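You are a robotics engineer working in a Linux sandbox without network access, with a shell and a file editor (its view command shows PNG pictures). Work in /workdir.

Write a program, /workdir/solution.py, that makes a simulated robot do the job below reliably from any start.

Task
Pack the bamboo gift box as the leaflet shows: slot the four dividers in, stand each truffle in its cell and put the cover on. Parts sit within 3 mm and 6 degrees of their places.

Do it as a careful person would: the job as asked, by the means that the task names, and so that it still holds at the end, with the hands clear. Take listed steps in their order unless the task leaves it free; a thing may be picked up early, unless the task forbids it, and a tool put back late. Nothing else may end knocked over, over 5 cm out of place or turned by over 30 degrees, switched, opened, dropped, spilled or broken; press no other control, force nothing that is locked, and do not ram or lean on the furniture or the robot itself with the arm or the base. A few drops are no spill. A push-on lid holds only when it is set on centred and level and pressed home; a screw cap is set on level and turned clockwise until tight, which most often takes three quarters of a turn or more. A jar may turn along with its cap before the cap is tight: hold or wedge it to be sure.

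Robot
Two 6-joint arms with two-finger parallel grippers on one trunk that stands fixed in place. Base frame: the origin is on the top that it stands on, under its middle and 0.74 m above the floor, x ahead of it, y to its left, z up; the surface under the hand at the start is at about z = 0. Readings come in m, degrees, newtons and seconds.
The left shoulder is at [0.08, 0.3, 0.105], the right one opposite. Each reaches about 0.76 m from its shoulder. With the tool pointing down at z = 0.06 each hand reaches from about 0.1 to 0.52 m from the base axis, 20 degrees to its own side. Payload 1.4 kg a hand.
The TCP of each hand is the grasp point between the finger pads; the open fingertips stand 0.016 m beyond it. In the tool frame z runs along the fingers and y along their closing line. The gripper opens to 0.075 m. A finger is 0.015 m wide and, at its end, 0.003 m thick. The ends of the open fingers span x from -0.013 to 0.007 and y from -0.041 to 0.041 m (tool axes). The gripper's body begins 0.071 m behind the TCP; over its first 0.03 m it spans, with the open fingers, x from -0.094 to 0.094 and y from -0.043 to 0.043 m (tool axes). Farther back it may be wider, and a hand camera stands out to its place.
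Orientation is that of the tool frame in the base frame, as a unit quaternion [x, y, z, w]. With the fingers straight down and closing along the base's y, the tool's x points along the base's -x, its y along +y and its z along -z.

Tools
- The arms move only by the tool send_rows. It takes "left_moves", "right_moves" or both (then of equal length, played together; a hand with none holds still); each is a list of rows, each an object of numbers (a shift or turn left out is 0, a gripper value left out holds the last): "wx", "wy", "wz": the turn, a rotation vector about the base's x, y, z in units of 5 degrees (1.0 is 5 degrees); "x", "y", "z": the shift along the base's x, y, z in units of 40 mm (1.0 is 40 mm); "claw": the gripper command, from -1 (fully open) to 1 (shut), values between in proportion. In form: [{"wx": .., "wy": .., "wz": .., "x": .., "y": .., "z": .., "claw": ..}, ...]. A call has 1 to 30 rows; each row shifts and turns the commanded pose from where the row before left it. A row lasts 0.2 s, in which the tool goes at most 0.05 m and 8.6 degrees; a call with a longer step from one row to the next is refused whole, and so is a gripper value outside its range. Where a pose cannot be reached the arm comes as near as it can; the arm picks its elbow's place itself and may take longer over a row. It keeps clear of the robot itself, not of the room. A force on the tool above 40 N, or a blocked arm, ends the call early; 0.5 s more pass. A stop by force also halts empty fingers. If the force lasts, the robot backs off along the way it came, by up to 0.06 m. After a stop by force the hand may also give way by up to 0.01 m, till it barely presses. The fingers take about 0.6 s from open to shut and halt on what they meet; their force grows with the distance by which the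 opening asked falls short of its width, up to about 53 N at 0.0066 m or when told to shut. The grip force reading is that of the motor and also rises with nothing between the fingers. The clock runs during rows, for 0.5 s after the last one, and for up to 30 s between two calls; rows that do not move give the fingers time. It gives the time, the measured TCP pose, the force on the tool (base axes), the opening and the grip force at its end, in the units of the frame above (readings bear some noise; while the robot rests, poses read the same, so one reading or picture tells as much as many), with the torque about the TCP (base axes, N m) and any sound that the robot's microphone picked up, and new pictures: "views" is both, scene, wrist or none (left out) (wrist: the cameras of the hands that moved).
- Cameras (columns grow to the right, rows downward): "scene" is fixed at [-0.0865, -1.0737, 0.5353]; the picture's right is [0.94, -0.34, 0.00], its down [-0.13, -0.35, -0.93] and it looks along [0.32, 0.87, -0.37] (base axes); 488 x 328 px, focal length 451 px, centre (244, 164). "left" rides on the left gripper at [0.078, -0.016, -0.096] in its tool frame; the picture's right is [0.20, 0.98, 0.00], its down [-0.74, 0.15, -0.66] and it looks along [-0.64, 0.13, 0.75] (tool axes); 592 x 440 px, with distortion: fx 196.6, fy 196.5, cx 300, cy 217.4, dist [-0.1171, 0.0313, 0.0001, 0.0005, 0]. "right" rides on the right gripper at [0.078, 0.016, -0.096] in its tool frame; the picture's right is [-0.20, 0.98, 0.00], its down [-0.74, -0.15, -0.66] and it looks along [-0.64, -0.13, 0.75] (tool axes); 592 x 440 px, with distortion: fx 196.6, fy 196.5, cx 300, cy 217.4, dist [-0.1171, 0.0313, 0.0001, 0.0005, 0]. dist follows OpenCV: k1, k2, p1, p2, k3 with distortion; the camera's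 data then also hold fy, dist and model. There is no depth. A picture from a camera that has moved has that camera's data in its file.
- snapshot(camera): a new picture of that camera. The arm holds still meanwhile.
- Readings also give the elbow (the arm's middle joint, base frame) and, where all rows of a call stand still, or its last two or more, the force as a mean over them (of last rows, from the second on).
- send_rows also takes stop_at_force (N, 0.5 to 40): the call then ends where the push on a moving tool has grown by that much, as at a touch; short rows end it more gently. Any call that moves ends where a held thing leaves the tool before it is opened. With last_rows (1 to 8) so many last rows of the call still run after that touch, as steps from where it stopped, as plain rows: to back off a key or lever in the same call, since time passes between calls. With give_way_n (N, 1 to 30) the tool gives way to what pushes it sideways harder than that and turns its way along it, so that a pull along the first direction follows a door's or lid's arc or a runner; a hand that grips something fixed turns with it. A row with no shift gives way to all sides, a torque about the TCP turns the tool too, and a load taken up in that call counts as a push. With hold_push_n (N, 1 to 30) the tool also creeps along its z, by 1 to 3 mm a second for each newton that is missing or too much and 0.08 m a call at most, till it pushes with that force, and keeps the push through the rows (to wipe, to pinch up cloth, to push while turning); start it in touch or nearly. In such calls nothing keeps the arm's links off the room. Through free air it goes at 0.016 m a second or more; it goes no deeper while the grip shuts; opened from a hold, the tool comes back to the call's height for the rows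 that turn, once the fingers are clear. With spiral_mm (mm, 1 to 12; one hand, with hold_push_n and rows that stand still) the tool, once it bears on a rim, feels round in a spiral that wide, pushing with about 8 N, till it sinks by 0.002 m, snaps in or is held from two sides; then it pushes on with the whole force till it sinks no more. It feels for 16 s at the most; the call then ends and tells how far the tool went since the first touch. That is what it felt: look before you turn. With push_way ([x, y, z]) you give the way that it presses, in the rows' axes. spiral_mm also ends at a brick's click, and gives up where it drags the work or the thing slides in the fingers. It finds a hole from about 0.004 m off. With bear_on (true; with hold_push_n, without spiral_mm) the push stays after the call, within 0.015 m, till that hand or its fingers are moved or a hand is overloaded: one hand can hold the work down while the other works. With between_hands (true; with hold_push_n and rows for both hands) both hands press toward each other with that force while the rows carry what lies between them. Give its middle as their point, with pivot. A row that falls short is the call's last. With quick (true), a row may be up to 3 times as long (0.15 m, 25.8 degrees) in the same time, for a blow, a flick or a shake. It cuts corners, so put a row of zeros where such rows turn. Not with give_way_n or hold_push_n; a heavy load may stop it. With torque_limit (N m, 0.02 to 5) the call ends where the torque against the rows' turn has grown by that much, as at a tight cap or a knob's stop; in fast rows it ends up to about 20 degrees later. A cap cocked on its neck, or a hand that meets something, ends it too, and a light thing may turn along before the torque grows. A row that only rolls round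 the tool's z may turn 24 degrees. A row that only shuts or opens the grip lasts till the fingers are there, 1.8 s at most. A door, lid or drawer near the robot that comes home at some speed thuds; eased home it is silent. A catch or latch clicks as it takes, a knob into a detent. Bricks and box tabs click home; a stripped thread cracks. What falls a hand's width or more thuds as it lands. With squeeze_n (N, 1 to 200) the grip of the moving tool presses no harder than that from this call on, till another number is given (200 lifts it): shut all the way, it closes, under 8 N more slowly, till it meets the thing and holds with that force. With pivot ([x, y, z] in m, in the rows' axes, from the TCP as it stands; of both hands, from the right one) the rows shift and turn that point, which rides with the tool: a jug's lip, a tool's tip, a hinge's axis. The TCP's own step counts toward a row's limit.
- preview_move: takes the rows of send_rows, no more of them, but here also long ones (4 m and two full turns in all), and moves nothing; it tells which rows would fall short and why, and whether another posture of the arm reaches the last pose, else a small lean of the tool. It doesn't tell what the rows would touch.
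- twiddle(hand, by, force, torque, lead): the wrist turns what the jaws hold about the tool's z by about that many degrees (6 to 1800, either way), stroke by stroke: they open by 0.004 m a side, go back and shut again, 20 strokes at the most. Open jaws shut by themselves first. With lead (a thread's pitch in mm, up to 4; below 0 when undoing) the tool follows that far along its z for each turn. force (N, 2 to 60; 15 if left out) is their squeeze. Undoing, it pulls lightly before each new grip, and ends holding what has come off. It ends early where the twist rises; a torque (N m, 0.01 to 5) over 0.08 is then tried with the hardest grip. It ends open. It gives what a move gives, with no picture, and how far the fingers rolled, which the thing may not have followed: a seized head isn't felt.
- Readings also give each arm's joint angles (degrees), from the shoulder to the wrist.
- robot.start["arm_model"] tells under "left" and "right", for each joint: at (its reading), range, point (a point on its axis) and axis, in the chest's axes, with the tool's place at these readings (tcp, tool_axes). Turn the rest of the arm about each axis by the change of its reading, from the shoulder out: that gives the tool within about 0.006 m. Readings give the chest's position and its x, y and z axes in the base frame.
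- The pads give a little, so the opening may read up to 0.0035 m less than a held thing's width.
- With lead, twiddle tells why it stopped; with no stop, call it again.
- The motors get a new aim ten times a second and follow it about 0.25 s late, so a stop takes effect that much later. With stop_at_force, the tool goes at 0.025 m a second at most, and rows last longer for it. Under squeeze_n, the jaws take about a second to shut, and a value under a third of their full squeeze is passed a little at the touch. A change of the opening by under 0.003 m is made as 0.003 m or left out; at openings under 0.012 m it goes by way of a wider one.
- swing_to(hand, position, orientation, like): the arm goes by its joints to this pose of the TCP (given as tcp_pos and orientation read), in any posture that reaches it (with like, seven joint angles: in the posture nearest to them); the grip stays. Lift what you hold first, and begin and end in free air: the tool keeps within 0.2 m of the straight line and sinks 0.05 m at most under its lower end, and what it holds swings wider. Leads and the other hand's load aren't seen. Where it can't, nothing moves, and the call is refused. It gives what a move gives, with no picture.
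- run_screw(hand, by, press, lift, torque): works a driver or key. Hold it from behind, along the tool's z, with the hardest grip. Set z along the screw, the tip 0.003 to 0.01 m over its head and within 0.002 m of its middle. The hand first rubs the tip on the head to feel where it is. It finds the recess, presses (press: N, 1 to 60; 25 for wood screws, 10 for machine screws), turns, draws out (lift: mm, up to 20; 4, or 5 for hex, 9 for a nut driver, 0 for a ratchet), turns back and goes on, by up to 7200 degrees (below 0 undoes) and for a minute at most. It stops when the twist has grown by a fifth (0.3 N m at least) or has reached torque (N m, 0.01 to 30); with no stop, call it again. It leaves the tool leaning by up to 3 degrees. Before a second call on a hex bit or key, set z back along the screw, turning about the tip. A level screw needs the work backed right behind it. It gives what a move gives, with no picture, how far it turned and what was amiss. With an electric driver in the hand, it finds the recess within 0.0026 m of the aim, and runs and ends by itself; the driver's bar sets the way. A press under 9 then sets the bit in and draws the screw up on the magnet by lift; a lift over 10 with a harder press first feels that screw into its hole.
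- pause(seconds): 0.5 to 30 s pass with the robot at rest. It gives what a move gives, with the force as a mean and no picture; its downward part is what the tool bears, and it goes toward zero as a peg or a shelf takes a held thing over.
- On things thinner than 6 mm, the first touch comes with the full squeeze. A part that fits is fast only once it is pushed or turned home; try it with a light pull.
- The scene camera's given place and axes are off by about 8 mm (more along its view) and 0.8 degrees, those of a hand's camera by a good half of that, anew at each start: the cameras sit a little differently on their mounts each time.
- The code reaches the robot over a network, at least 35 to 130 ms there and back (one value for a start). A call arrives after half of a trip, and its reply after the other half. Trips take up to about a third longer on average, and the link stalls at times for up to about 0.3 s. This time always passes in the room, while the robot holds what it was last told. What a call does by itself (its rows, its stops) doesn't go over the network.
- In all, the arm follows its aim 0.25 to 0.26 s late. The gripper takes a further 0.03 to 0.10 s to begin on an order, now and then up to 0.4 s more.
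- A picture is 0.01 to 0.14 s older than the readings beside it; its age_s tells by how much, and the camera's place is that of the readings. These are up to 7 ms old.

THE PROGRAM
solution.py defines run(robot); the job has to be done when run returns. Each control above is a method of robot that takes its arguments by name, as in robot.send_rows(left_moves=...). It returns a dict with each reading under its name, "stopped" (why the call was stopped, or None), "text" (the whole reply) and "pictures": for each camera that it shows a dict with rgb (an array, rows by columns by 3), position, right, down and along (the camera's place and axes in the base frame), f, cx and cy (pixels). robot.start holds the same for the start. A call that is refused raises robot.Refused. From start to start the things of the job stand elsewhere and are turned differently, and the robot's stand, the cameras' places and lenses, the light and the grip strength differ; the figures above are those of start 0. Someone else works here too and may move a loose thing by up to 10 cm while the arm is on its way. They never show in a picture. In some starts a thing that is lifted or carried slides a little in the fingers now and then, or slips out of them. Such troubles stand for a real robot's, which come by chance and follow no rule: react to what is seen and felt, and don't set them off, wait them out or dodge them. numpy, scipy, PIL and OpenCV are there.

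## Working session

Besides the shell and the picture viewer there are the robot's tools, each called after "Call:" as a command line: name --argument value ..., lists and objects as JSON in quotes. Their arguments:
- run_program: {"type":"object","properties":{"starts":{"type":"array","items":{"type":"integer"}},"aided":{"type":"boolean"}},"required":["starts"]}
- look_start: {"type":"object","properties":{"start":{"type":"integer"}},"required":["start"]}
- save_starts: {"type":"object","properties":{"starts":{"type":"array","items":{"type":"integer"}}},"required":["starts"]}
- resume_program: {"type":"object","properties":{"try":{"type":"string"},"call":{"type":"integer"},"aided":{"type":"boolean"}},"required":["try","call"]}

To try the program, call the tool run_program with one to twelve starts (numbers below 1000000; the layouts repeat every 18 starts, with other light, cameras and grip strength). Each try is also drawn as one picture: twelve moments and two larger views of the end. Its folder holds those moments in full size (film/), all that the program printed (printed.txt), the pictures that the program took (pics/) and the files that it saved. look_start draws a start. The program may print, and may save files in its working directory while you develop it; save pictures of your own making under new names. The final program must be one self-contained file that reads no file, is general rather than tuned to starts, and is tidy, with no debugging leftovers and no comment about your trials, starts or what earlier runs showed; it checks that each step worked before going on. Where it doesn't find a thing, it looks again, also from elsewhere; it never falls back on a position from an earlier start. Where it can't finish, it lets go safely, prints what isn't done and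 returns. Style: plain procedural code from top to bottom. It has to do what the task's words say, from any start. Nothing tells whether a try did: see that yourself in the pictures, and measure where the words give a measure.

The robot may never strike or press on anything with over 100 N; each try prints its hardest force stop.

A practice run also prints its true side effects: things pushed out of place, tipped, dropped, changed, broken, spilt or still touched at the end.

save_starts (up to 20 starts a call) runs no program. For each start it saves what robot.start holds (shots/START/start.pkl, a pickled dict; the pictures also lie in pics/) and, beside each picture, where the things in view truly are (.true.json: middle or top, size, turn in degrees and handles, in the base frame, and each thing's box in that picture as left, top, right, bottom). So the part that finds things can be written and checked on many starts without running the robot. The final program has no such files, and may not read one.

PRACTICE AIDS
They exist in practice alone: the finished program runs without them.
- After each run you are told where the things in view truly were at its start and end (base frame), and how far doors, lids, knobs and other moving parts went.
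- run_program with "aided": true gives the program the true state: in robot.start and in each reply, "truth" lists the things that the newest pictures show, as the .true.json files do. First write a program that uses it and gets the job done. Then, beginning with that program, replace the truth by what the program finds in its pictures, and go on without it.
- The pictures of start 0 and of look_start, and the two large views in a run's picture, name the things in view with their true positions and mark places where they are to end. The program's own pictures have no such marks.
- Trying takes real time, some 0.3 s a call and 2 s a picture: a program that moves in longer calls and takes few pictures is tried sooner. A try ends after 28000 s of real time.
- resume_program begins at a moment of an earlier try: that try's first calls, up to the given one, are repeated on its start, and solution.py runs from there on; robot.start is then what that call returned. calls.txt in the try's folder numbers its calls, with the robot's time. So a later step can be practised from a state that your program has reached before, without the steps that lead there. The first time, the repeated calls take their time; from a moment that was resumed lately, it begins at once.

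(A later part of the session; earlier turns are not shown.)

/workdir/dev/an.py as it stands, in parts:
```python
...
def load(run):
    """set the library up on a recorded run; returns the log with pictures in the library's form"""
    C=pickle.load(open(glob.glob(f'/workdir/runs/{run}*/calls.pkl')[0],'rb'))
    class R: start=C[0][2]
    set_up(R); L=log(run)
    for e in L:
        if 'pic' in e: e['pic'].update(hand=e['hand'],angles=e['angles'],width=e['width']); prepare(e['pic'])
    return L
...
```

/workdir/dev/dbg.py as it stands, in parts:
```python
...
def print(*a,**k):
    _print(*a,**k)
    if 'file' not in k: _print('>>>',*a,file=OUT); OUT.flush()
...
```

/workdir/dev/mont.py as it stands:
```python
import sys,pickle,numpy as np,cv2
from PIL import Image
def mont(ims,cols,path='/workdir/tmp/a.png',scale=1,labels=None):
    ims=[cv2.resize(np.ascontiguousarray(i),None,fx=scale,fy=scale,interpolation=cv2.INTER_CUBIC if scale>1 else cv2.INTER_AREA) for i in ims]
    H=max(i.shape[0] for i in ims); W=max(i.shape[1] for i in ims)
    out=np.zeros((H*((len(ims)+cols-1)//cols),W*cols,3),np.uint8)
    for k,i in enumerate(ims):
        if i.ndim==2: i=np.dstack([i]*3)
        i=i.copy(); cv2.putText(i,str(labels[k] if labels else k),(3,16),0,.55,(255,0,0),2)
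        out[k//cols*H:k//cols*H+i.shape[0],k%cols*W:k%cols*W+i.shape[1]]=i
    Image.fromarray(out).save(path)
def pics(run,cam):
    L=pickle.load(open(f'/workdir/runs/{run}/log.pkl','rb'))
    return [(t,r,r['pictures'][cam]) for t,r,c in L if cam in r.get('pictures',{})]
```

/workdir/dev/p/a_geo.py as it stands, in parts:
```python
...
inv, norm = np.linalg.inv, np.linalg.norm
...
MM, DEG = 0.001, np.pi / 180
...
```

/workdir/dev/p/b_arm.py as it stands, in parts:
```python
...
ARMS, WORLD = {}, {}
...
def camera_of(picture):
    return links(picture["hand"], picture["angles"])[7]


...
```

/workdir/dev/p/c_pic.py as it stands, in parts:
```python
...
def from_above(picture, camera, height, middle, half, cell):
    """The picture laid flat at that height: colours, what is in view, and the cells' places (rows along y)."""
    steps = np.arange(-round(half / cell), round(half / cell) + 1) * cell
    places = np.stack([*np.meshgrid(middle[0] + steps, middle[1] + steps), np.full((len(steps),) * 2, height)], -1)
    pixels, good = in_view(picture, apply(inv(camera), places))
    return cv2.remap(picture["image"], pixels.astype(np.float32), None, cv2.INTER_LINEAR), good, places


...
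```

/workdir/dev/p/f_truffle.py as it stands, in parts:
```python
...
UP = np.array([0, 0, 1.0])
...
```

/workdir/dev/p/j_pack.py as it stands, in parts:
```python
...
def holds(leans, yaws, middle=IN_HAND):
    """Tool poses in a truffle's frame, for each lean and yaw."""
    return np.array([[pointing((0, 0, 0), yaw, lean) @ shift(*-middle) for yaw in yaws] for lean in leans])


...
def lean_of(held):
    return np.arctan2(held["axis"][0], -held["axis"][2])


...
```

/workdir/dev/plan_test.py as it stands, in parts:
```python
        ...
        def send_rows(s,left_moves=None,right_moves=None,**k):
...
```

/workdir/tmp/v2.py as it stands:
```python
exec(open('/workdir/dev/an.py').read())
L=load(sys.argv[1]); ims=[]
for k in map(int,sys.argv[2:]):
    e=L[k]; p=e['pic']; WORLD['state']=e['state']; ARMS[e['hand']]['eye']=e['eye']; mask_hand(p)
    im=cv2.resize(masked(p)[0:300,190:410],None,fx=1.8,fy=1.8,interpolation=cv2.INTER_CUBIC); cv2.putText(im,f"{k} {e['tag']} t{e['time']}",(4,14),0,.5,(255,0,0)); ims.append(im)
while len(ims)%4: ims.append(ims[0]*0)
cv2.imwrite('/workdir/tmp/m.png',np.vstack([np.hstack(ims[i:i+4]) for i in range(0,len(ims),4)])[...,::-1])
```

View /workdir/tmp/m.png

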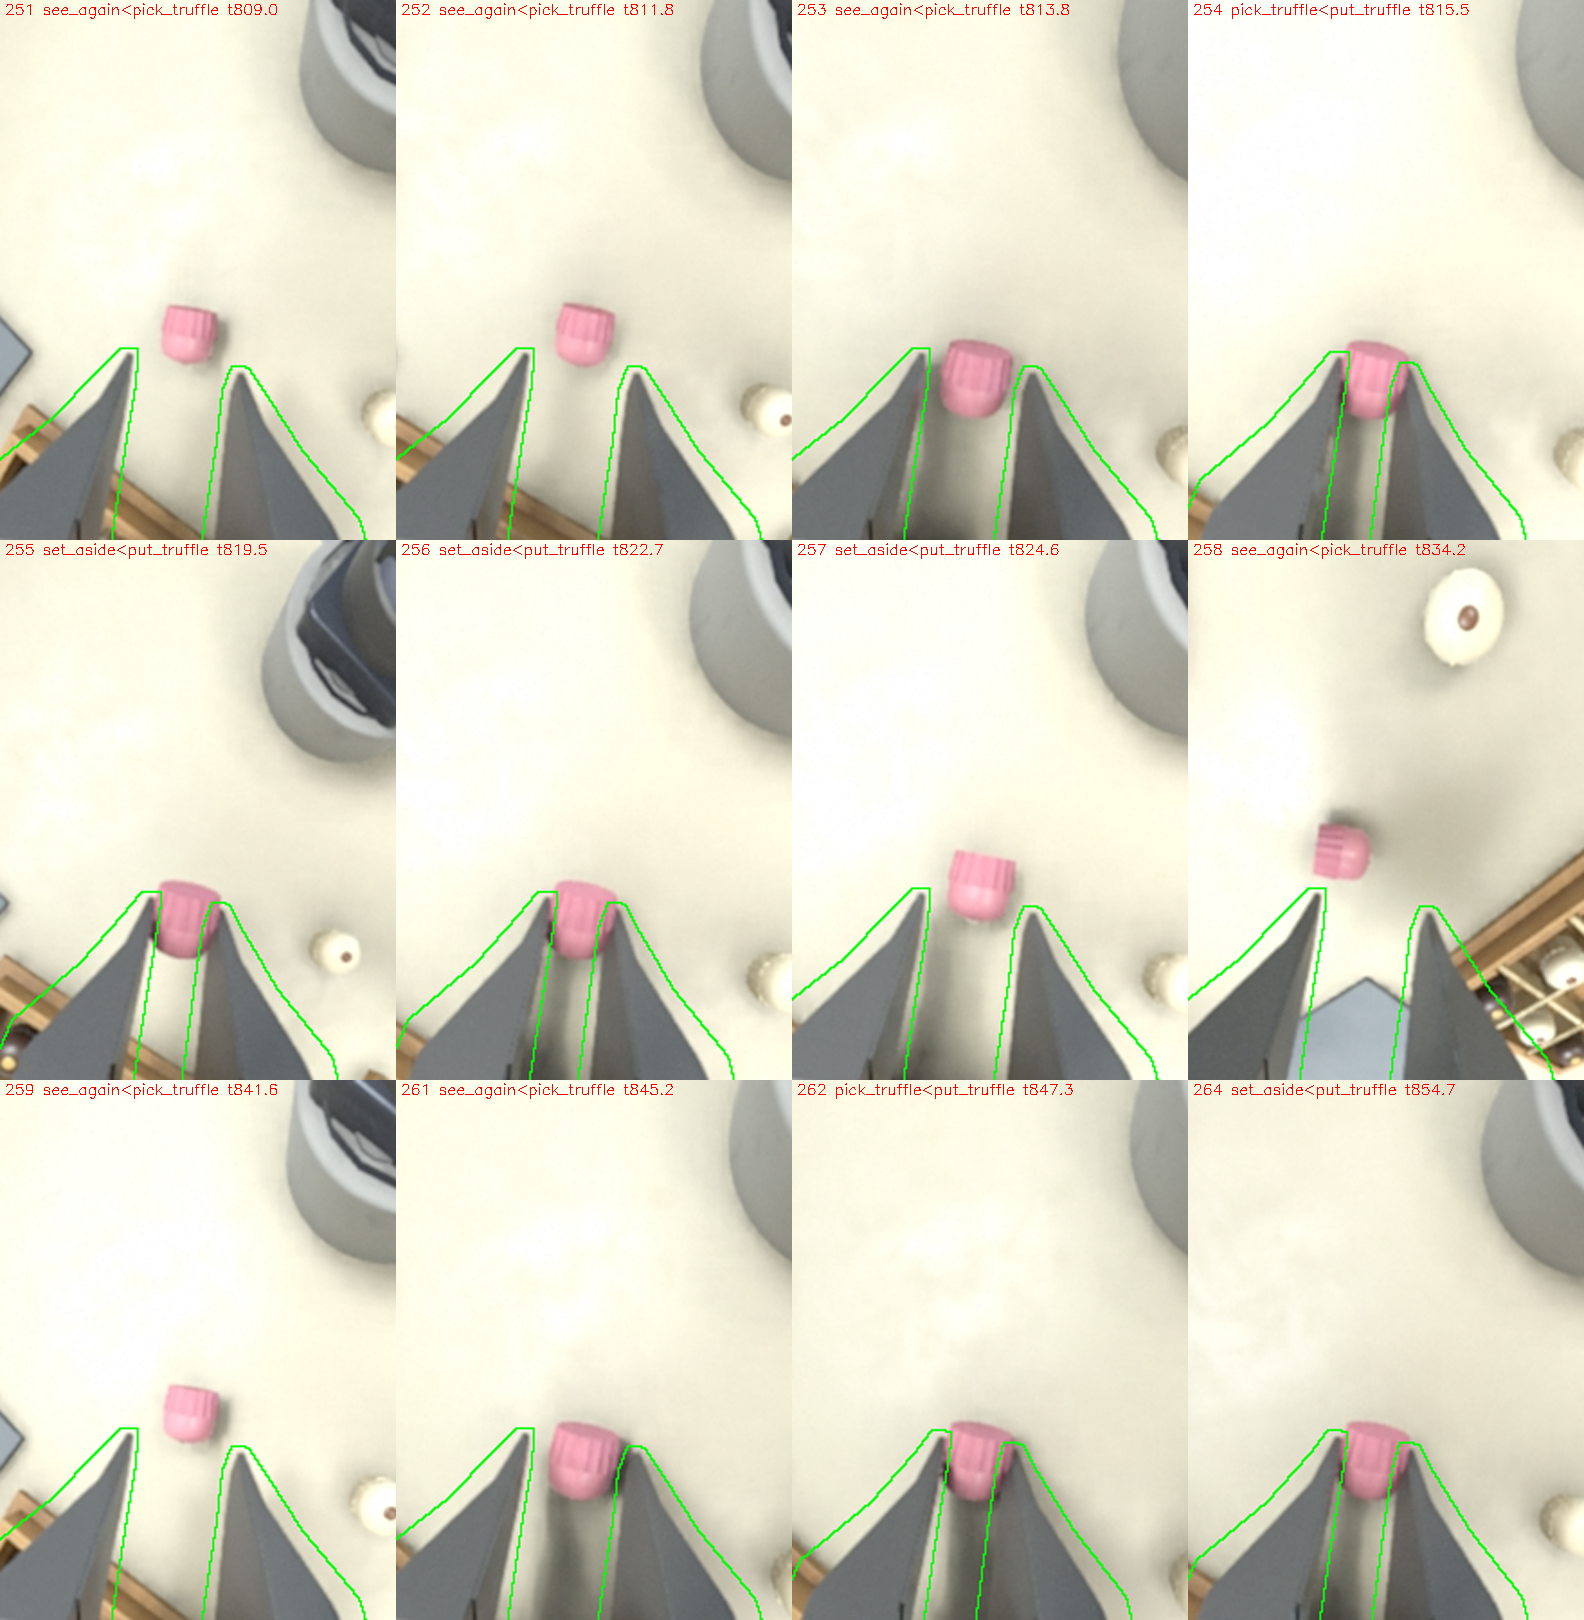

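```bash
cd /workdir; cat > tmp/t1.py <<'E'
exec(open('/workdir/dev/an.py').read())
h=holds([20*DEG],[0.3])[0,0]; print(lean_of(dict(axis=inv(h)[:3,:3]@UP))/DEG)
E
python tmp/t1.py; for r in 0 7 8; do echo == $r; grep -E "dot_off|in_cell \(|grip .* 23 |>>>" runs/025_start$r/trace.txt | sed -E 's/ +/ /g; s/pic[0-9]+ //' | cut -c1-110 | head -62; done
```

```text
-20.000000000000007
== 0
t251.7 c233 grip right 23 -> 23.5 force 11.9
>>> Trouble: the truffle has slipped out of the fingers
t336.9 c292 grip right 23 -> 25.2 force 2.1
 dot_off (0, -1) [-0.2 -0. ] true [-0.6 -0. 0. ] tilt 0
 in_cell (0, -1) off 0.3 [-0.3 -0. 0. ] true [-0.6 -0. 0. ] tilt 0
 in_cell (0, -1) off 0.3 [-0.3 -0. 0. ] true [-0.6 -0. 0. ] tilt 0
t380.2 c337 grip right 23 -> 25.5 force 1.6
 dot_off (-1, 0) [2. 0.5] true [-0. 0.6 2. ] tilt 1
 dot_off (-1, 0) [1.3 1.6] true [-1. 1.6 2. ] tilt 1
 dot_off (-1, 0) [-1.9 0.6] true [-2. 0.7 0. ] tilt 0
 dot_off (-1, 0) [ 1. -0.1] true [-0. 0.6 1. ] tilt 0
 in_cell (-1, 0) off 0.2 [0.1 0.1 0. ] true [-0. 0.6 0. ] tilt 0
 in_cell (-1, 0) off 0.3 [ 0.2 0.2 -0. ] true [-0. 0.6 0. ] tilt 0
t455.0 c440 grip right 23 -> 26.2 force 4.6
 dot_off (-1, -1) [1.2 3.7] true [2.4 1.4 2. ] tilt 12
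 dot_off (-1, -1) [ 1.4 -0. ] true [ 2.3 -1.6 3. ] tilt 11
 dot_off (-1, -1) [-0.2 -0.5] true [ 1.3 -1.6 2. ] tilt 8
 in_cell (-1, -1) off 1.6 [ 1.2 -1.2 0. ] true [ 1.3 -1.6 0. ] tilt 0
 in_cell (-1, -1) off 2.1 [ 1.5 -1.5 -0. ] true [ 1.3 -1.6 0. ] tilt 0
t497.6 c493 grip right 23 -> 24.5 force 4.0
 dot_off (-1, -1) [4.4 0.7] true [2.4 1.4 3. ] tilt 0
 dot_off (-1, -1) [-3.1 1.2] true [-2.5 1.6 0. ] tilt 0
 dot_off (-1, -1) [3.6 1.5] true [2.5 2.4 3. ] tilt 1
 dot_off (-1, -1) [-1.8 0.7] true [-1.6 0.6 0. ] tilt 1
 in_cell (-1, -1) off 1.9 [-1.7 0.7 -0. ] true [-0.6 0.5 0. ] tilt 0
 in_cell (-1, -1) off 1.2 [-1.1 0.5 -0. ] true [-0.6 0.5 0. ] tilt 0
t584.2 c601 grip right 23 -> 25.2 force 2.8
 dot_off (1, -1) [-1.6 1.1] true [-1.4 1.4 1. ] tilt 7
 dot_off (1, -1) [0.6 1.2] true [0.5 0.3 1. ] tilt 5
 dot_off (1, -1) [1.1 1.2] true [1.5 0.3 1. ] tilt 3
 dot_off (1, -1) [1.3 0.8] true [ 1.5 -0.7 1. ] tilt 3
 in_cell (1, -1) off 1.3 [0.6 1.2 0. ] true [0.5 0.3 0. ] tilt 0
 in_cell (1, -1) off 0.9 [0.5 0.8 0. ] true [0.5 0.3 0. ] tilt 0
t652.3 c677 grip right 23 -> 24.1 force 6.6
 dot_off (-1, 1) [-0.6 -0.2] true [-0.5 -0.3 0. ] tilt 0
 in_cell (-1, 1) off 0.9 [-0.9 -0.1 -0. ] true [-0.5 -0.3 0. ] tilt 0
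 in_cell (-1, 1) off 0.7 [-0.7 -0.1 -0. ] true [-0.5 -0.3 0. ] tilt 0
t703.4 c731 grip right 23 -> 25.5 force 1.3
t751.3 c767 grip right 23 -> 24.1 force 3.8
t780.3 c794 grip left 23 -> 23.8 force 6.8
t815.5 c828 grip left 23 -> 23.8 force 5.9
t847.3 c861 grip left 23 -> 25.2 force 2.7
t880.5 c895 grip left 23 -> 25.5 force 1.1
>>> Trouble: there is no way to take the pink truffle
t972.6 c962 grip left 23 -> 25.2 force 2.1
t998.1 c990 grip left 23 -> 25.5 force 2.4
 dot_off (1, 0) [ 0.8 -0.2] true [1.1 0.4 1. ] tilt 0
 in_cell (1, 0) off 1.1 [-0.8 0.8 0. ] true [-0.9 0.5 0. ] tilt 0
 in_cell (1, 0) off 0.9 [-0.7 0.5 -0. ] true [-0.9 0.5 0. ] tilt 0
t1030.8 c1024 grip left 23 -> 23.8 force 6.1
 dot_off (0, 1) [0.8 0.2] true [0.6 0. 0. ] tilt 0
 in_cell (0, 1) off 0.8 [0.6 0.6 0. ] true [0.6 0. 0. ] tilt 0
 in_cell (0, 1) off 1.0 [ 0.7 0.6 -0. ] true [0.6 0. 0. ] tilt 0
t1078.5 c1078 grip right 23 -> 22.8 force 2.7
t1171.3 c1140 grip right 23 -> 29.2 force 1.1
>>> Trouble: the truffle has slipped out of the fingers
t1259.1 c1205 grip right 23 -> 24.1 force 5.8
>>> GAVE UP there was too much trouble
>>> done 4 7 False
== 7
t228.8 c178 grip right 23 -> 22.8 force 8.9
 dot_off (0, 0) [-4.7 3.2] true [-0.1 3. 4. ] tilt 2
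 dot_off (0, 0) [2.1 0.7] true [5. 1.1 0. ] tilt 0
 dot_off (0, 0) [0.3 1.3] true [3. 2.1 0. ] tilt 0
 dot_off (0, 0) [1.3 0.1] true [4. 0.1 0. ] tilt 0
 in_cell (0, 0) off 1.8 [1.8 0.4 0. ] true [4. 0.1 0. ] tilt 0
 in_cell (0, 0) off 3.5 [ 3.5 0.3 -0. ] true [4. 1.1 0. ] tilt 0
t337.7 c282 grip left 23 -> 24.5 force 1.2
 dot_off (0, 0) [-0.5 -0.3] true [-0. 0. 0.] tilt 0
 in_cell (0, 0) off 0.5 [-0.4 -0.2 -0. ] true [-0. 0. 0.] tilt 0
 in_cell (0, 0) off 0.4 [-0.3 -0.2 -0. ] true [-0. 0. 0.] tilt 0
t374.8 c314 grip right 23 -> 25.2 force 1.9
 dot_off (-1, -1) [0.4 1.4] true [0.8 2.2 0. ] tilt 0
 dot_off (-1, -1) [0.8 2.6] true [1.8 3.2 0. ] tilt 1
 dot_off (-1, -1) [-0.6 -1.7] true [-0.1 -1.9 0. ] tilt 0
 dot_off (-1, -1) [0.3 1.2] true [0.8 1.2 0. ] tilt 0
 in_cell (-1, -1) off 1.0 [ 0.1 1. -0. ] true [0.8 1.2 0. ] tilt 0
 in_cell (-1, -1) off 1.3 [ 0.3 1.3 -0. ] true [0.8 1.2 0. ] tilt 0
>>> Trouble: a white truffle isn't where it was
t494.0 c408 grip right 23 -> 25.4 force 1.8
 dot_off (1, -1) [-0.2 -1.7] true [ 0.9 -1.1 0. ] tilt 0
 dot_off (1, -1) [-0.4 0.1] true [ 0.9 -0.1 0. ] tilt 0
 in_cell (1, -1) off 0.4 [-0.4 0. -0. ] true [ 0.9 -0.1 0. ] tilt 0
 in_cell (1, -1) off 0.0 [ 0. -0. 0.] true [ 0.9 -0.1 0. ] tilt 0
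t556.1 c460 grip left 23 -> 25.7 force 1.1
 dot_off (-1, 1) [-2.8 0.8] true [-2.9 0.1 2. ] tilt 0
 dot_off (-1, 1) [-0. -0.5] true [ 0.2 -0.8 1. ] tilt 1
 in_cell (-1, 1) off 1.2 [ 0.6 -1.1 -0. ] true [ 1.2 -0.8 0. ] tilt 0
 in_cell (-1, 1) off 1.4 [ 0.9 -1. 0. ] true [ 1.2 -0.8 0. ] tilt 0
t602.2 c499 grip right 23 -> 24.5 force 4.1
 dot_off (0, -1) [ 4.9 -0.1] true [2.8 1. 3. ] tilt 1
 dot_off (0, -1) [-0.1 1.2] true [-1.2 2. 2. ] tilt 1
 dot_off (0, -1) [1.9 0.4] true [-0.2 2. 3. ] tilt 1
 dot_off (0, -1) [-0.9 2. ] true [-2.2 3. 2. ] tilt 1
 in_cell (0, -1) off 4.8 [-2.8 3.9 -0. ] true [-2.2 4. 0. ] tilt 0
 in_cell (0, -1) off 4.7 [-2.6 3.9 0. ] true [-2.2 4. 0. ] tilt 0
>>> Trouble: a white truffle isn't where it was
t776.7 c634 grip left 23 -> 24.5 force 4.4
 dot_off (0, -1) [ 0.5 -0.1] true [0.9 0. 0. ] tilt 0
 in_cell (0, -1) off 0.5 [ 0.5 0.1 -0. ] true [0.9 0. 0. ] tilt 0
 in_cell (0, -1) off 0.4 [ 0.3 -0.2 0. ] true [0.9 0. 0. ] tilt 0
t806.0 c665 grip left 23 -> 23.8 force 6.2
 dot_off (-1, 0) [ 1.4 -0.7] true [2. 0.2 1. ] tilt 0
 dot_off (-1, 0) [ 0.4 -0. ] true [1. 0.2 0. ] tilt 0
 in_cell (-1, 0) off 0.6 [ 0.1 0.5 -0. ] true [1. 0.2 0. ] tilt 0
 in_cell (-1, 0) off 0.4 [0.3 0.3 0. ] true [1. 0.2 0. ] tilt 0
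t847.3 c706 grip left 23 -> 25.2 force 2.9
>>> Trouble: there is no way to take the dark truffle
t950.6 c772 grip left 23 -> 25.4 force 1.4
 dot_off (1, 0) [2.3 0.5] true [2. 0.9 1. ] tilt 0
 dot_off (1, 0) [ 1.1 -0.5] true [ 0. -0.1 2. ] tilt 0
 in_cell (1, 0) off 1.5 [-0.5 -1.5 0. ] true [ 0. -1.1 0. ] tilt 0
 in_cell (1, 0) off 1.4 [-0.4 -1.4 0. ] true [ 0. -1.1 0. ] tilt 0
>>> Trouble: a white truffle isn't where it was
>>> Trouble: the left arm was stopped on its way
>>> Trouble: there is no way to take the white truffle
t1163.4 c926 grip right 23 -> 25.7 force 1.7
>>> Trouble: there is no way to take the dark truffle
>>> Trouble: there is no way to take the dark truffle
>>> Trouble: a white truffle isn't where it was
>>> GAVE UP there was too much trouble
>>> done 4 7 False
== 8
t291.4 c257 grip right 23 -> 28.6 force 2.4
 dot_off (-1, -1) [-2.1 3.5] true [-118.8 -15.9 -8. ] tilt 0
 dot_off (-1, -1) [0. 0.9] true [-118.8 -15.9 -8. ] tilt 0
 in_cell (-1, -1) off 6.4 [ 6.4 -0.3 -0. ] true [5.5 0.7 0. ] tilt 0
 in_cell (-1, -1) off 6.2 [ 6.2 -0.4 0. ] true [5.5 0.7 0. ] tilt 0
t374.3 c334 grip left 23 -> 25.2 force 1.7
 dot_off (-1, -1) [-0.4 1.8] true [-6. 1. 3.] tilt 22
 dot_off (-1, -1) [-3.9 -0.1] true [-8. -1. 3.] tilt 15
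 dot_off (-1, -1) [ 0.5 -0. ] true [-4. -1. 4.] tilt 15
 in_cell (-1, -1) off 8.8 [-8.5 -2. -0. ] true [-9. -2. 0.] tilt 0
 in_cell (-1, -1) off 9.0 [-8.7 -2.2 -0. ] true [-9. -2. 0.] tilt 0
t426.6 c394 grip left 23 -> 24.7 force 1.9
 dot_off (-1, -1) [1.1 0.3] true [1. 1. 0.] tilt 0
 in_cell (-1, -1) off 1.2 [ 1.1 -0.3 0. ] true [1. 0. 0.] tilt 0
 in_cell (-1, -1) off 1.2 [ 1.1 -0.4 -0. ] true [1. 0. 0.] tilt 0
t459.4 c427 grip left 23 -> 23.8 force 5.2
 dot_off (0, -1) [0. 0.7] true [-3. 1. 2.] tilt 1
 in_cell (0, -1) off 2.9 [-2.4 1.6 -0. ] true [-3. 2. 0.] tilt 0
 in_cell (0, -1) off 2.9 [-2.4 1.5 0. ] true [-3. 2. 0.] tilt 0
t495.6 c465 grip left 23 -> 24.2 force 2.6
 dot_off (0, -1) [0.5 0.3] true [0. 1. 0.] tilt 0
 in_cell (0, -1) off 0.5 [ 0.4 0.3 -0. ] true [0. 1. 0.] tilt 0
 in_cell (0, -1) off 0.5 [ 0.4 0.3 -0. ] true [0. 1. 0.] tilt 0
t548.4 c516 grip right 23 -> 38.6 force 5.6
>>> Trouble: the right hand has no proper hold of the truffle
t638.1 c574 grip left 23 -> 26.2 force 3.7
 dot_off (1, -1) [ 0.1 -2.2] true [1. 0. 4.] tilt 16
 dot_off (1, -1) [ 0.5 -0. ] true [2. 2. 3.] tilt 16
 in_cell (1, -1) off 7.9 [6.3 4.7 0. ] true [6. 5. 0.] tilt 0
 in_cell (1, -1) off 7.7 [ 6.5 4.2 -0. ] true [6. 4. 0.] tilt 0
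>>> Trouble: the left hand doesn't get to a truffle
t892.4 c774 grip left 23 -> 25.4 force 1.4
 dot_off (1, -1) [-0.1 0.1] true [-0. 0. 0.] tilt 0
 in_cell (1, -1) off 0.1 [ 0.1 0.1 -0. ] true [-0. 0. 0.] tilt 0
 in_cell (1, -1) off 0.4 [ 0.4 0.2 -0. ] true [-0. 0. 0.] tilt 0
t948.1 c832 grip left 23 -> 23.5 force 10.3
>>> Trouble: the truffle has slipped out of the fingers
t1047.0 c905 grip left 23 -> 24.5 force 4.0
 dot_off (-1, 0) [-1.1 0.2] true [-2. 1. 0.] tilt 0
 in_cell (-1, 0) off 1.6 [-1.6 0.3 -0. ] true [-2. 1. 0.] tilt 0
 in_cell (-1, 0) off 1.6 [-1.6 0.2 -0. ] true [-2. 1. 0.] tilt 0
t1090.3 c950 grip left 23 -> 23.5 force 11.0
>>> Trouble: the truffle has slipped out of the fingers
>>> Trouble: there is no way to take the white truffle
t1279.3 c1081 grip left 23 -> 24.0 force 4.8
t1366.4 c1152 grip right 23 -> 23.8 force 5.3
t1455.5 c1229 grip right 23 -> 24.2 force 11.5
>>> Trouble: the truffle has slipped out of the fingers
t1542.3 c1290 grip left 23 -> 24.0 force 4.0
 dot_off (-1, 1) [-0.8 -0.2] true [0. 0. 0.] tilt 0
 in_cell (-1, 1) off 0.7 [-0.6 -0.2 -0. ] true [0. 0. 0.] tilt 0
 in_cell (-1, 1) off 0.6 [-0.6 -0.2 -0. ] true [0. 0. 0.] tilt 0
t1602.6 c1351 grip left 23 -> 22.1 force 0.1
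 dot_off (0, 0) [0. 0.] true [1. 0. 1.] tilt 74
 in_cell (0, 0) off inf [ 4.9 1.2 -0.9] true [ 7. 1. -1.] tilt 95
 in_cell (0, 0) off inf [ 6.4 -1.3 0. ] true [ 7. 1. -1.] tilt 95
t1661.2 c1410 grip left 23 -> 23.5 force 0.1
 dot_off (0, 0) [0. 0.] true [-1. 0. -1.] tilt 93
 in_cell (0, 0) off inf [-0.4 -0.6 -1. ] true [ 0. 0. -1.] tilt 95
 in_cell (0, 0) off inf [ 0.3 -2.3 -1. ] true [ 0. 0. -1.] tilt 95
>>> Trouble: there is no way to take the pink truffle
>>> GAVE UP there was too much trouble
```

```bash
cd /workdir; cat > tmp/t1.py <<'E'
import pickle,glob
for f in sorted(glob.glob('/workdir/runs/*/calls.pkl')):
    try: C=pickle.load(open(f,'rb'))
    except Exception as e: continue
    out=[]
    for n,k,r in C:
        if n=='send_rows' and k.get('squeeze_n',99)<2 and isinstance(r,dict):
            h='left' if 'left_moves' in k else 'right'; c=k[h+'_moves'][-1].get('claw')
            if c is not None: out.append(f"{(1-c)*37.5:.0f}>{r[h+'_grip_width']*1e3:.1f}/{r[h+'_gripper_force']}")
    if out: print(f.split('/')[-2],' '.join(out))
E
python tmp/t1.py
cat > tmp/t2.py <<'E'
exec(open('/workdir/dev/an.py').read())
for run in ('025_start0','025_start1','025_start7','025_start8','013_start2','013_start3','013_start4'):
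    L=load(run); sl=None
    for e in L:
        for t in e['truth'] or []:
            if 'slate' in t['name']: sl=t
        if sl: break
    if not sl: print(run,'no slate'); continue
    out=[]
    for e in L[6:14]:
        p=e['pic']; WORLD['state']=e['state']
        c,g,pl=from_above(p,camera_of(p),.006,sl['centre'][:2],.05,.004)
        if g.mean()>.6: out.append(np.median(c[g],0).round(2))
    print(run,sl['centre'],sl['size'],sl['yaw'],*[f"{o[0]:.2f},{o[1]:.2f},{o[2]:.2f}" for o in out])
E
python tmp/t2.py; python tmp/v2.py 025_start8 6 7 8 11 12 13 >/dev/null; cat > tmp/t3.py <<'E'
exec(open('/workdir/dev/an.py').read())
ims=[]
for run,ks in (('025_start8',(6,7,11,12)),('025_start7',(6,7,11,12))):
    L=load(run); ims+=[L[k]['pic']['rgb'][:330,70:520] for k in ks]
cv2.imwrite('/workdir/tmp/m.png',np.vstack([np.hstack(ims[i:i+4]) for i in (0,4)])[...,::-1])
E
python tmp/t3.py
```

```text
025_start0 [0.315, -0.168, 0.003] [0.19, 0.19, 0.006] -95.0 0.59,0.66,0.79 0.57,0.64,0.76 0.36,0.40,0.46
025_start1 [0.333, -0.27, 0.003] [0.19, 0.19, 0.006] -90.0 0.63,0.70,0.83 0.69,0.77,0.93 0.41,0.45,0.54 0.61,0.68,0.81
025_start7 [0.242, -0.116, 0.003] [0.19, 0.19, 0.006] -94.0 0.58,0.65,0.77 0.40,0.45,0.54 0.39,0.44,0.51
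025_start8 [0.334, -0.079, 0.003] [0.19, 0.19, 0.006] -93.0 0.60,0.68,0.82 0.65,0.73,0.87 0.62,0.69,0.83 0.45,0.49,0.59 0.63,0.71,0.86
013_start2 [0.333, -0.22, 0.003] [0.19, 0.19, 0.006] -90.0 0.64,0.71,0.85 0.61,0.68,0.82 0.30,0.34,0.39
013_start3 [0.333, -0.27, 0.003] [0.19, 0.19, 0.006] -90.0 0.62,0.69,0.83 0.68,0.76,0.91 0.53,0.57,0.65 0.59,0.66,0.79
013_start4 [0.278, -0.215, 0.003] [0.19, 0.19, 0.006] -103.0 0.62,0.69,0.83 0.61,0.68,0.84 0.28,0.31,0.37
```

View /workdir/tmp/m.png

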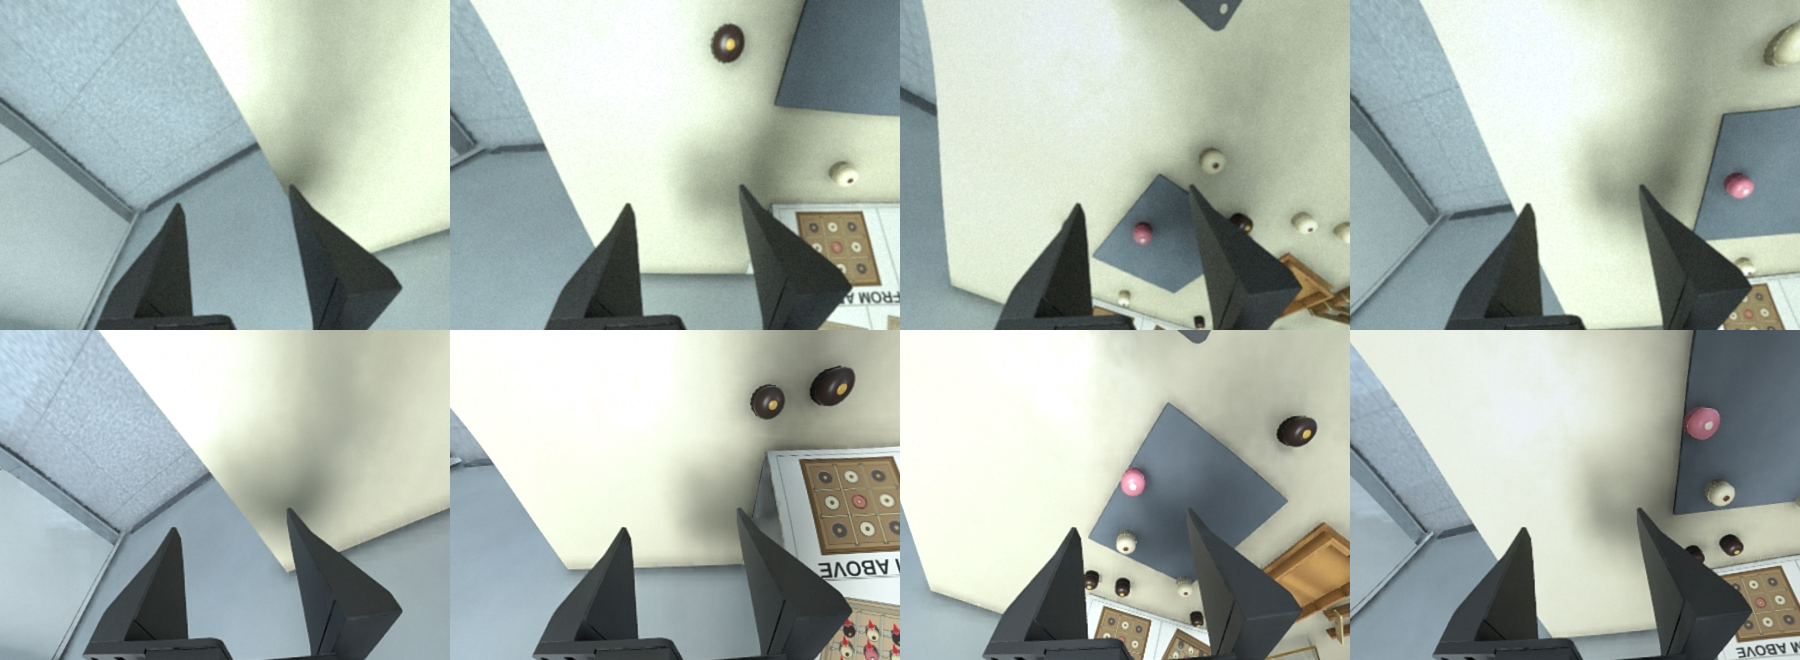

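```bash
cd /workdir; sed -n 230,237p runs/025_start0/calls.txt | cut -c1-150; cat > solution.py <<'E'
def run(robot):
    def grip(w, rows=0, **k):
        r = robot.send_rows(right_moves=[{"claw": 1 - w / 37.5}] + [{"x": 0.0}] * rows, **k)
        return f"{r['right_grip_width']*1e3:.1f}/{r['right_gripper_force']}", r["time_s"]
    for name, start, w, sq in (("a", 41, 24.3, 1), ("b", 31, 24.3, 1), ("c", 31, 23, 1), ("d", 31, 0, 1), ("e", 41, 0, 1)):
        out = []
        for i in range(14):
            _, t0 = grip(start)
            a, t1 = grip(w, squeeze_n=sq)
            r = robot.send_rows(right_moves=[{"x": 0.0}] * 5)
            out.append(f"{a}>{r['right_grip_width']*1e3:.1f}/{r['right_gripper_force']}")
        print(name, start, w, sq, round(t1 - t0, 1), " ".join(out))
    grip(41)
E
```

```text
230 247.8 s snapshot
231 249.7 s send_rows
232 249.8 s snapshot
233 251.7 s send_rows
234 251.7 s snapshot
235 252.8 s send_rows
236 254.4 s send_rows
237 258.0 s send_rows
```

Call:
resume_program --try "025_start0" --call 232 --aided true

```text
start 0: the program ran to its end; ended at 528 s after 211 calls; force stops 0; side effects: cb dark2 broken; picture: runs/026_start0/film.png
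truly, at the start (base frame, m): bamboo gift box middle [0.339, 0.043, 0.013], turned -87.0 degrees; notched divider middle [0.166, 0.251, 0.021], turned -73.0 degrees; notched divider middle [0.2, 0.262, 0.021], turned -73.0 degrees; notched divider middle [0.234, 0.273, 0.021], turned -73.0 degrees; notched divider middle [0.269, 0.283, 0.021], turned -73.0 degrees; dark chocolate truffle middle [0.204, -0.243, 0.017], turned -31.0 degrees; dark chocolate truffle middle [0.464, -0.185, 0.014], turned 113.0 degrees; dark chocolate truffle middle [0.234, -0.354, 0.014], turned -91.0 degrees; dark chocolate truffle middle [0.335, -0.145, 0.02], turned 39.0 degrees; white chocolate truffle middle [0.479, 0.048, 0.014], turned 141.0 degrees; white chocolate truffle middle [0.128, 0.104, 0.014], turned 115.0 degrees; white chocolate truffle middle [0.465, -0.251, 0.014], turned -39.0 degrees; white chocolate truffle middle [0.491, -0.315, 0.014], turned 110.0 degrees; pink chocolate truffle middle [0.075, -0.068, 0.014], turned -19.0 degrees; clear box cover middle [0.594, 0.335, 0.03], turned 100.0 degrees; slate board middle [0.315, -0.168, 0.003], turned -95.0 degrees
truly, at the end (base frame, m): 
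a 41 24.3 1 1.5 25.2/1.5>25.2/1.3 25.5/1.5>25.5/0.4 25.5/0.1>25.5/0.7 24.1/0.0>24.1/0.0 23.1/0.2>23.1/0.1 23.5/0.0>23.5/0.1 23.5/0.1>23.5/0.0 23.5/0.0>23.5/0.0 23.5/0.1>23.5/0.0 23.5/0.1>23.5/0.2 23.5/0.0>23.5/0.1 23.5/0.1>23.5/0.0 23.5/0.1>23.5/0.2 23.5/0.1>23.5/0.1
b 31 24.3 1 1.0 24.5/0.1>24.5/0.0 24.5/0.0>24.5/0.0 24.5/0.0>24.5/0.0 24.5/0.0>24.5/0.0 24.5/0.0>24.5/0.0 24.5/0.0>24.5/0.1 24.5/0.0>24.5/0.0 24.5/0.0>24.5/0.1 24.5/0.2>24.5/0.0 24.5/0.1>24.5/0.1 24.5/0.0>24.5/0.1 24.5/0.0>24.5/0.2 24.5/0.0>24.5/0.0 24.5/0.0>24.5/0.0
c 31 23 1 1.2 21.4/0.9>21.4/0.3 21.4/0.1>21.4/0.1 22.4/0.1>22.4/0.0 21.4/0.0>21.4/0.0 21.4/0.1>21.4/0.1 21.4/0.2>21.4/0.0 21.4/0.0>21.4/0.0 21.4/0.0>21.4/0.1 21.4/0.0>21.4/0.1 21.4/0.1>21.4/0.0 21.4/0.1>21.4/0.1 21.4/0.1>21.4/0.1 22.4/0.0>22.4/0.0 21.4/0.1>21.4/0.0
d 31 0 1 1.4 19.7/4.8>20.1/5.0 21.1/1.4>21.1/0.7 21.1/0.8>21.1/0.4 20.1/4.5>20.1/4.3 21.1/0.5>21.1/1.0 19.7/6.9>20.1/5.6 21.1/1.4>21.1/1.1 21.1/0.4>21.1/0.2 19.7/7.5>20.1/4.8 21.1/1.3>21.1/1.0 20.1/5.0>20.1/5.1 21.1/1.1>21.1/0.2 19.4/11.5>20.1/5.5 19.4/17.7>20.1/5.3
e 41 0 1 2.0 19.0/16.3>20.1/5.9 20.4/2.6>20.4/3.2 20.1/3.9>20.1/3.9 20.7/2.0>20.7/1.7 20.1/3.0>20.1/3.3 20.7/1.9>20.7/2.2 20.4/3.2>20.4/3.3 20.7/2.9>20.7/2.3 20.4/3.1>20.4/3.5 20.1/4.2>20.1/4.4 20.4/2.5>20.4/2.5 20.4/3.6>20.4/2.9 20.7/1.7>20.7/2.0 20.4/3.3>20.4/3.6
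```

```bash
cd /workdir; cat > solution.py <<'E'
def run(robot):
    def grip(w, rows=0, **k):
        r = robot.send_rows(right_moves=[{"claw": 1 - w / 37.5}] + [{"x": 0.0}] * rows, **k)
        return f"{r['right_grip_width']*1e3:.1f}/{r['right_gripper_force']}", r["time_s"]
    for name, start, w, sq in (("a", 31, 24.3, 1), ("b", 41, 24.3, 1), ("c", 31, 25, 1), ("d", 31, 25, 2),("e", 31, 23.5, 1), ("f", 41, 23.5, 1)):
        out = []
        for i in range(24):
            _, t0 = grip(start)
            a, t1 = grip(w, squeeze_n=sq)
            out.append(a)
        print(name, start, w, sq, round(t1 - t0, 1), " ".join(out))
    grip(41)
E
```

```text
(no output)
```

Call:
resume_program --try "025_start0" --call 291 --aided true

```text
start 0: the program ran to its end; ended at 638 s after 289 calls; force stops 0; side effects: cb dark2 broken; cb white3 broken; picture: runs/027_start0/film.png
truly, at the start (base frame, m): bamboo gift box middle [0.339, 0.043, 0.013], turned -87.0 degrees; notched divider middle [0.166, 0.251, 0.021], turned -73.0 degrees; notched divider middle [0.2, 0.262, 0.021], turned -73.0 degrees; notched divider middle [0.234, 0.273, 0.021], turned -73.0 degrees; notched divider middle [0.269, 0.283, 0.021], turned -73.0 degrees; dark chocolate truffle middle [0.204, -0.243, 0.017], turned -31.0 degrees; dark chocolate truffle middle [0.464, -0.185, 0.014], turned 113.0 degrees; dark chocolate truffle middle [0.234, -0.354, 0.014], turned -91.0 degrees; dark chocolate truffle middle [0.335, -0.145, 0.02], turned 39.0 degrees; white chocolate truffle middle [0.479, 0.048, 0.014], turned 141.0 degrees; white chocolate truffle middle [0.128, 0.104, 0.014], turned 115.0 degrees; white chocolate truffle middle [0.465, -0.251, 0.014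], turned -39.0 degrees; white chocolate truffle middle [0.491, -0.315, 0.014], turned 110.0 degrees; pink chocolate truffle middle [0.075, -0.068, 0.014], turned -19.0 degrees; clear box cover middle [0.594, 0.335, 0.03], turned 100.0 degrees; slate board middle [0.315, -0.168, 0.003], turned -95.0 degrees
truly, at the end (base frame, m): 
a 31 24.3 1 0.9 24.5/3.4 24.5/4.3 24.8/2.5 24.5/4.4 24.1/3.7 25.5/1.1 25.2/2.5 24.5/2.9 25.2/2.3 24.5/3.3 24.5/3.7 24.8/2.3 24.5/3.7 24.8/2.5 24.5/3.1 25.2/2.2 24.5/3.4 24.5/3.8 24.8/2.1 24.5/3.8 24.1/4.1 24.8/2.9 24.5/3.5 24.1/4.0
b 41 24.3 1 1.6 24.1/5.0 24.1/5.4 25.5/1.3 24.1/4.4 25.5/0.7 24.1/4.1 24.1/5.2 24.1/4.9 24.1/4.6 24.1/5.2 24.1/5.6 24.1/4.9 24.1/5.6 24.1/6.0 24.1/5.8 24.1/6.2 25.2/1.1 24.1/4.2 24.1/5.0 24.1/4.4 24.1/5.3 24.1/5.5 24.1/5.3 25.2/1.4
c 31 25 1 0.9 24.8/2.2 24.5/3.5 24.8/2.3 24.5/3.5 24.5/3.8 24.8/2.4 24.5/3.5 24.1/4.3 25.5/0.7 24.1/4.8 25.5/0.4 24.8/2.1 24.5/3.4 24.5/4.3 24.8/2.4 24.5/3.5 24.1/4.4 24.8/2.1 24.5/3.6 24.1/5.0 24.8/2.9 24.5/4.1 24.1/4.9 24.8/2.8
d 31 25 2 0.8 24.5/3.8 24.5/4.7 23.8/6.8 24.5/3.6 24.8/2.4 24.5/4.0 25.2/2.2 24.5/3.4 24.5/4.8 24.8/2.2 25.2/1.6 24.8/2.9 24.5/3.7 24.8/2.3 25.2/1.8 24.8/3.4 24.5/4.3 24.8/2.9 24.5/3.8 24.5/4.3 24.8/2.6 24.5/3.7 24.5/4.4 24.8/3.0
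e 31 23.5 1 1.0 24.5/4.2 24.5/4.4 24.8/2.4 24.5/3.5 24.5/4.5 24.8/2.0 24.5/3.4 24.1/4.2 24.8/3.1 24.5/3.5 25.2/2.0 24.5/3.6 24.5/4.1 24.8/1.9 25.2/1.4 24.8/3.0 24.5/4.1 24.8/2.7 24.5/3.9 24.5/4.7 25.5/1.0 25.2/2.3 24.5/3.5 24.5/3.8
f 41 23.5 1 1.8 24.1/4.8 25.5/0.7 25.5/0.2 23.5/10.5 22.4/0.1 22.4/0.0 22.4/0.1 22.4/0.0 22.4/0.1 22.4/0.1 22.4/0.1 22.4/0.1 22.4/0.1 22.4/0.1 22.4/0.0 22.8/0.0 22.8/0.1 22.8/0.0 22.8/0.1 22.8/0.2 22.8/0.1 22.8/0.0 22.8/0.1 22.8/0.1
```

```bash
cd /workdir; cat > tmp/t1.py <<'E'
import pickle,glob,collections
for f in sorted(glob.glob('/workdir/runs/025*/calls.pkl')):
    C=pickle.load(open(f,'rb'))
    for i,(n,k,r) in enumerate(C):
        if isinstance(r,dict) and r.get('stopped'):
            h='left' if 'left_moves' in k else 'right'
            print(f.split('/')[-2],i,r['time_s'],h,len(k[h+'_moves']),r['stopped'][:110],r[h+'_grip_width'],r[h+'_gripper_force'])
        if isinstance(r,str): print('refused',r[:100])
E
python tmp/t1.py; cat tmp/sev.py; cat runs/025_start1/printed.txt | head -20
```

```text
025_start0 235 252.8 right 5 stopped in row 1 (right hand): the held thing left the tool; the commanded pose is now the measured one 0.0228 0.0
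025_start0 1026 1032.3 left 5 stopped in row 2 (left hand): the held thing left the tool; the commanded pose is now the measured one 0.0238 5.5
025_start0 1142 1173.2 right 5 stopped in row 4 (right hand): the held thing left the tool; the commanded pose is now the measured one 0.0218 0.1
025_start7 178 228.8 right 1 stopped in row 1 (right hand): the held thing left the tool; the commanded pose is now the measured one 0.0228 8.9
025_start7 840 1023.3 left 22 stopped in row 19 (left hand): the force on the tool passed its limit at 43 N (the readings are from after the 0.0415 1.1
025_start8 684 764.2 left 2 stopped in row 2 (left hand): the force on the tool passed its limit at 40 N (the readings are from after the  0.0312 0.0
025_start8 834 949.1 left 5 stopped in row 1 (left hand): the held thing left the tool; the commanded pose is now the measured one 0.0238 0.1
025_start8 952 1091.4 left 5 stopped in row 1 (left hand): the held thing left the tool; the commanded pose is now the measured one 0.023 0.0
025_start8 1231 1456.6 right 5 stopped in row 1 (right hand): the held thing left the tool; the commanded pose is now the measured one 0.0238 0.1
exec(open('/workdir/dev/an.py').read())
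import time
for run in sys.argv[1:]:
    L=load(run); sv=[]
    for e in L:
        if not e['tag'].startswith('survey'): break
        sv.append(e)
    if len(sv)<14: print(run,'no survey',len(sv),L[0]['tag']); continue
    P={h:[e['pic'] for e in sv if e['hand']==h] for h in HANDS}; it=iter(HANDS); survey=lambda h:P[h]; t0=time.time()
    look_around()
    T=[]
    for e in sv:
        for t in e['truth']:
            if 'truffle' in t['name'] and not any(norm(np.subtract(t['centre'],u['centre']))<.003 for u in T): T.append(t)
    print(run,len(T),'true; time %.0f'%(time.time()-t0)); o=''
    al=spot_truffles(P['left']+P['right'])
    for f in al:
        t=min(T,key=lambda t:norm(t['centre']-f['middle'])); d=(f['middle']-t['centre'])*1e3
        ok=norm(d)<25 and f['kind'] in t['name']
        o+=f"  {f['kind'][0]} s{f['score']:.2f} "+(f"dz{d[2]:.0f} xy{norm(d[:2]):.0f} t{tilt_of(f['axis'])/DEG:.0f}/{t['tilt']}" if ok else f"FALSE{f['middle']*1e3}")+('' if any(norm(f['middle']-l['middle'])<1e-6 for l in WORLD['loose']) else '(x)')
    print(o)
Trying again, as the divider doesn't go down into its slots
Trying again, as the divider doesn't go down into its slots
Trying again, as the divider doesn't go down into its slots
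Trouble: the divider doesn't go down into its slots
Trying again, as the divider doesn't go down into its slots
Trying again, as the divider doesn't go down into its slots
Trying again, as the divider doesn't go down into its slots
Trouble: the divider doesn't go down into its slots
Trying again, as the divider doesn't go down into its slots
Trying again, as the divider doesn't go down into its slots
Trying again, as the divider doesn't go down into its slots
Trouble: the divider doesn't go down into its slots
Trying again, as the divider doesn't go down into its slots
Trying again, as the divider doesn't go down into its slots
Trying again, as the divider doesn't go down into its slots
Trouble: the divider doesn't go down into its slots
Trying again, as the divider doesn't go down into its slots
Trying again, as the divider doesn't go down into its slots
Trying again, as the divider doesn't go down into its slots
Trouble: the divider doesn't go down into its slots
```

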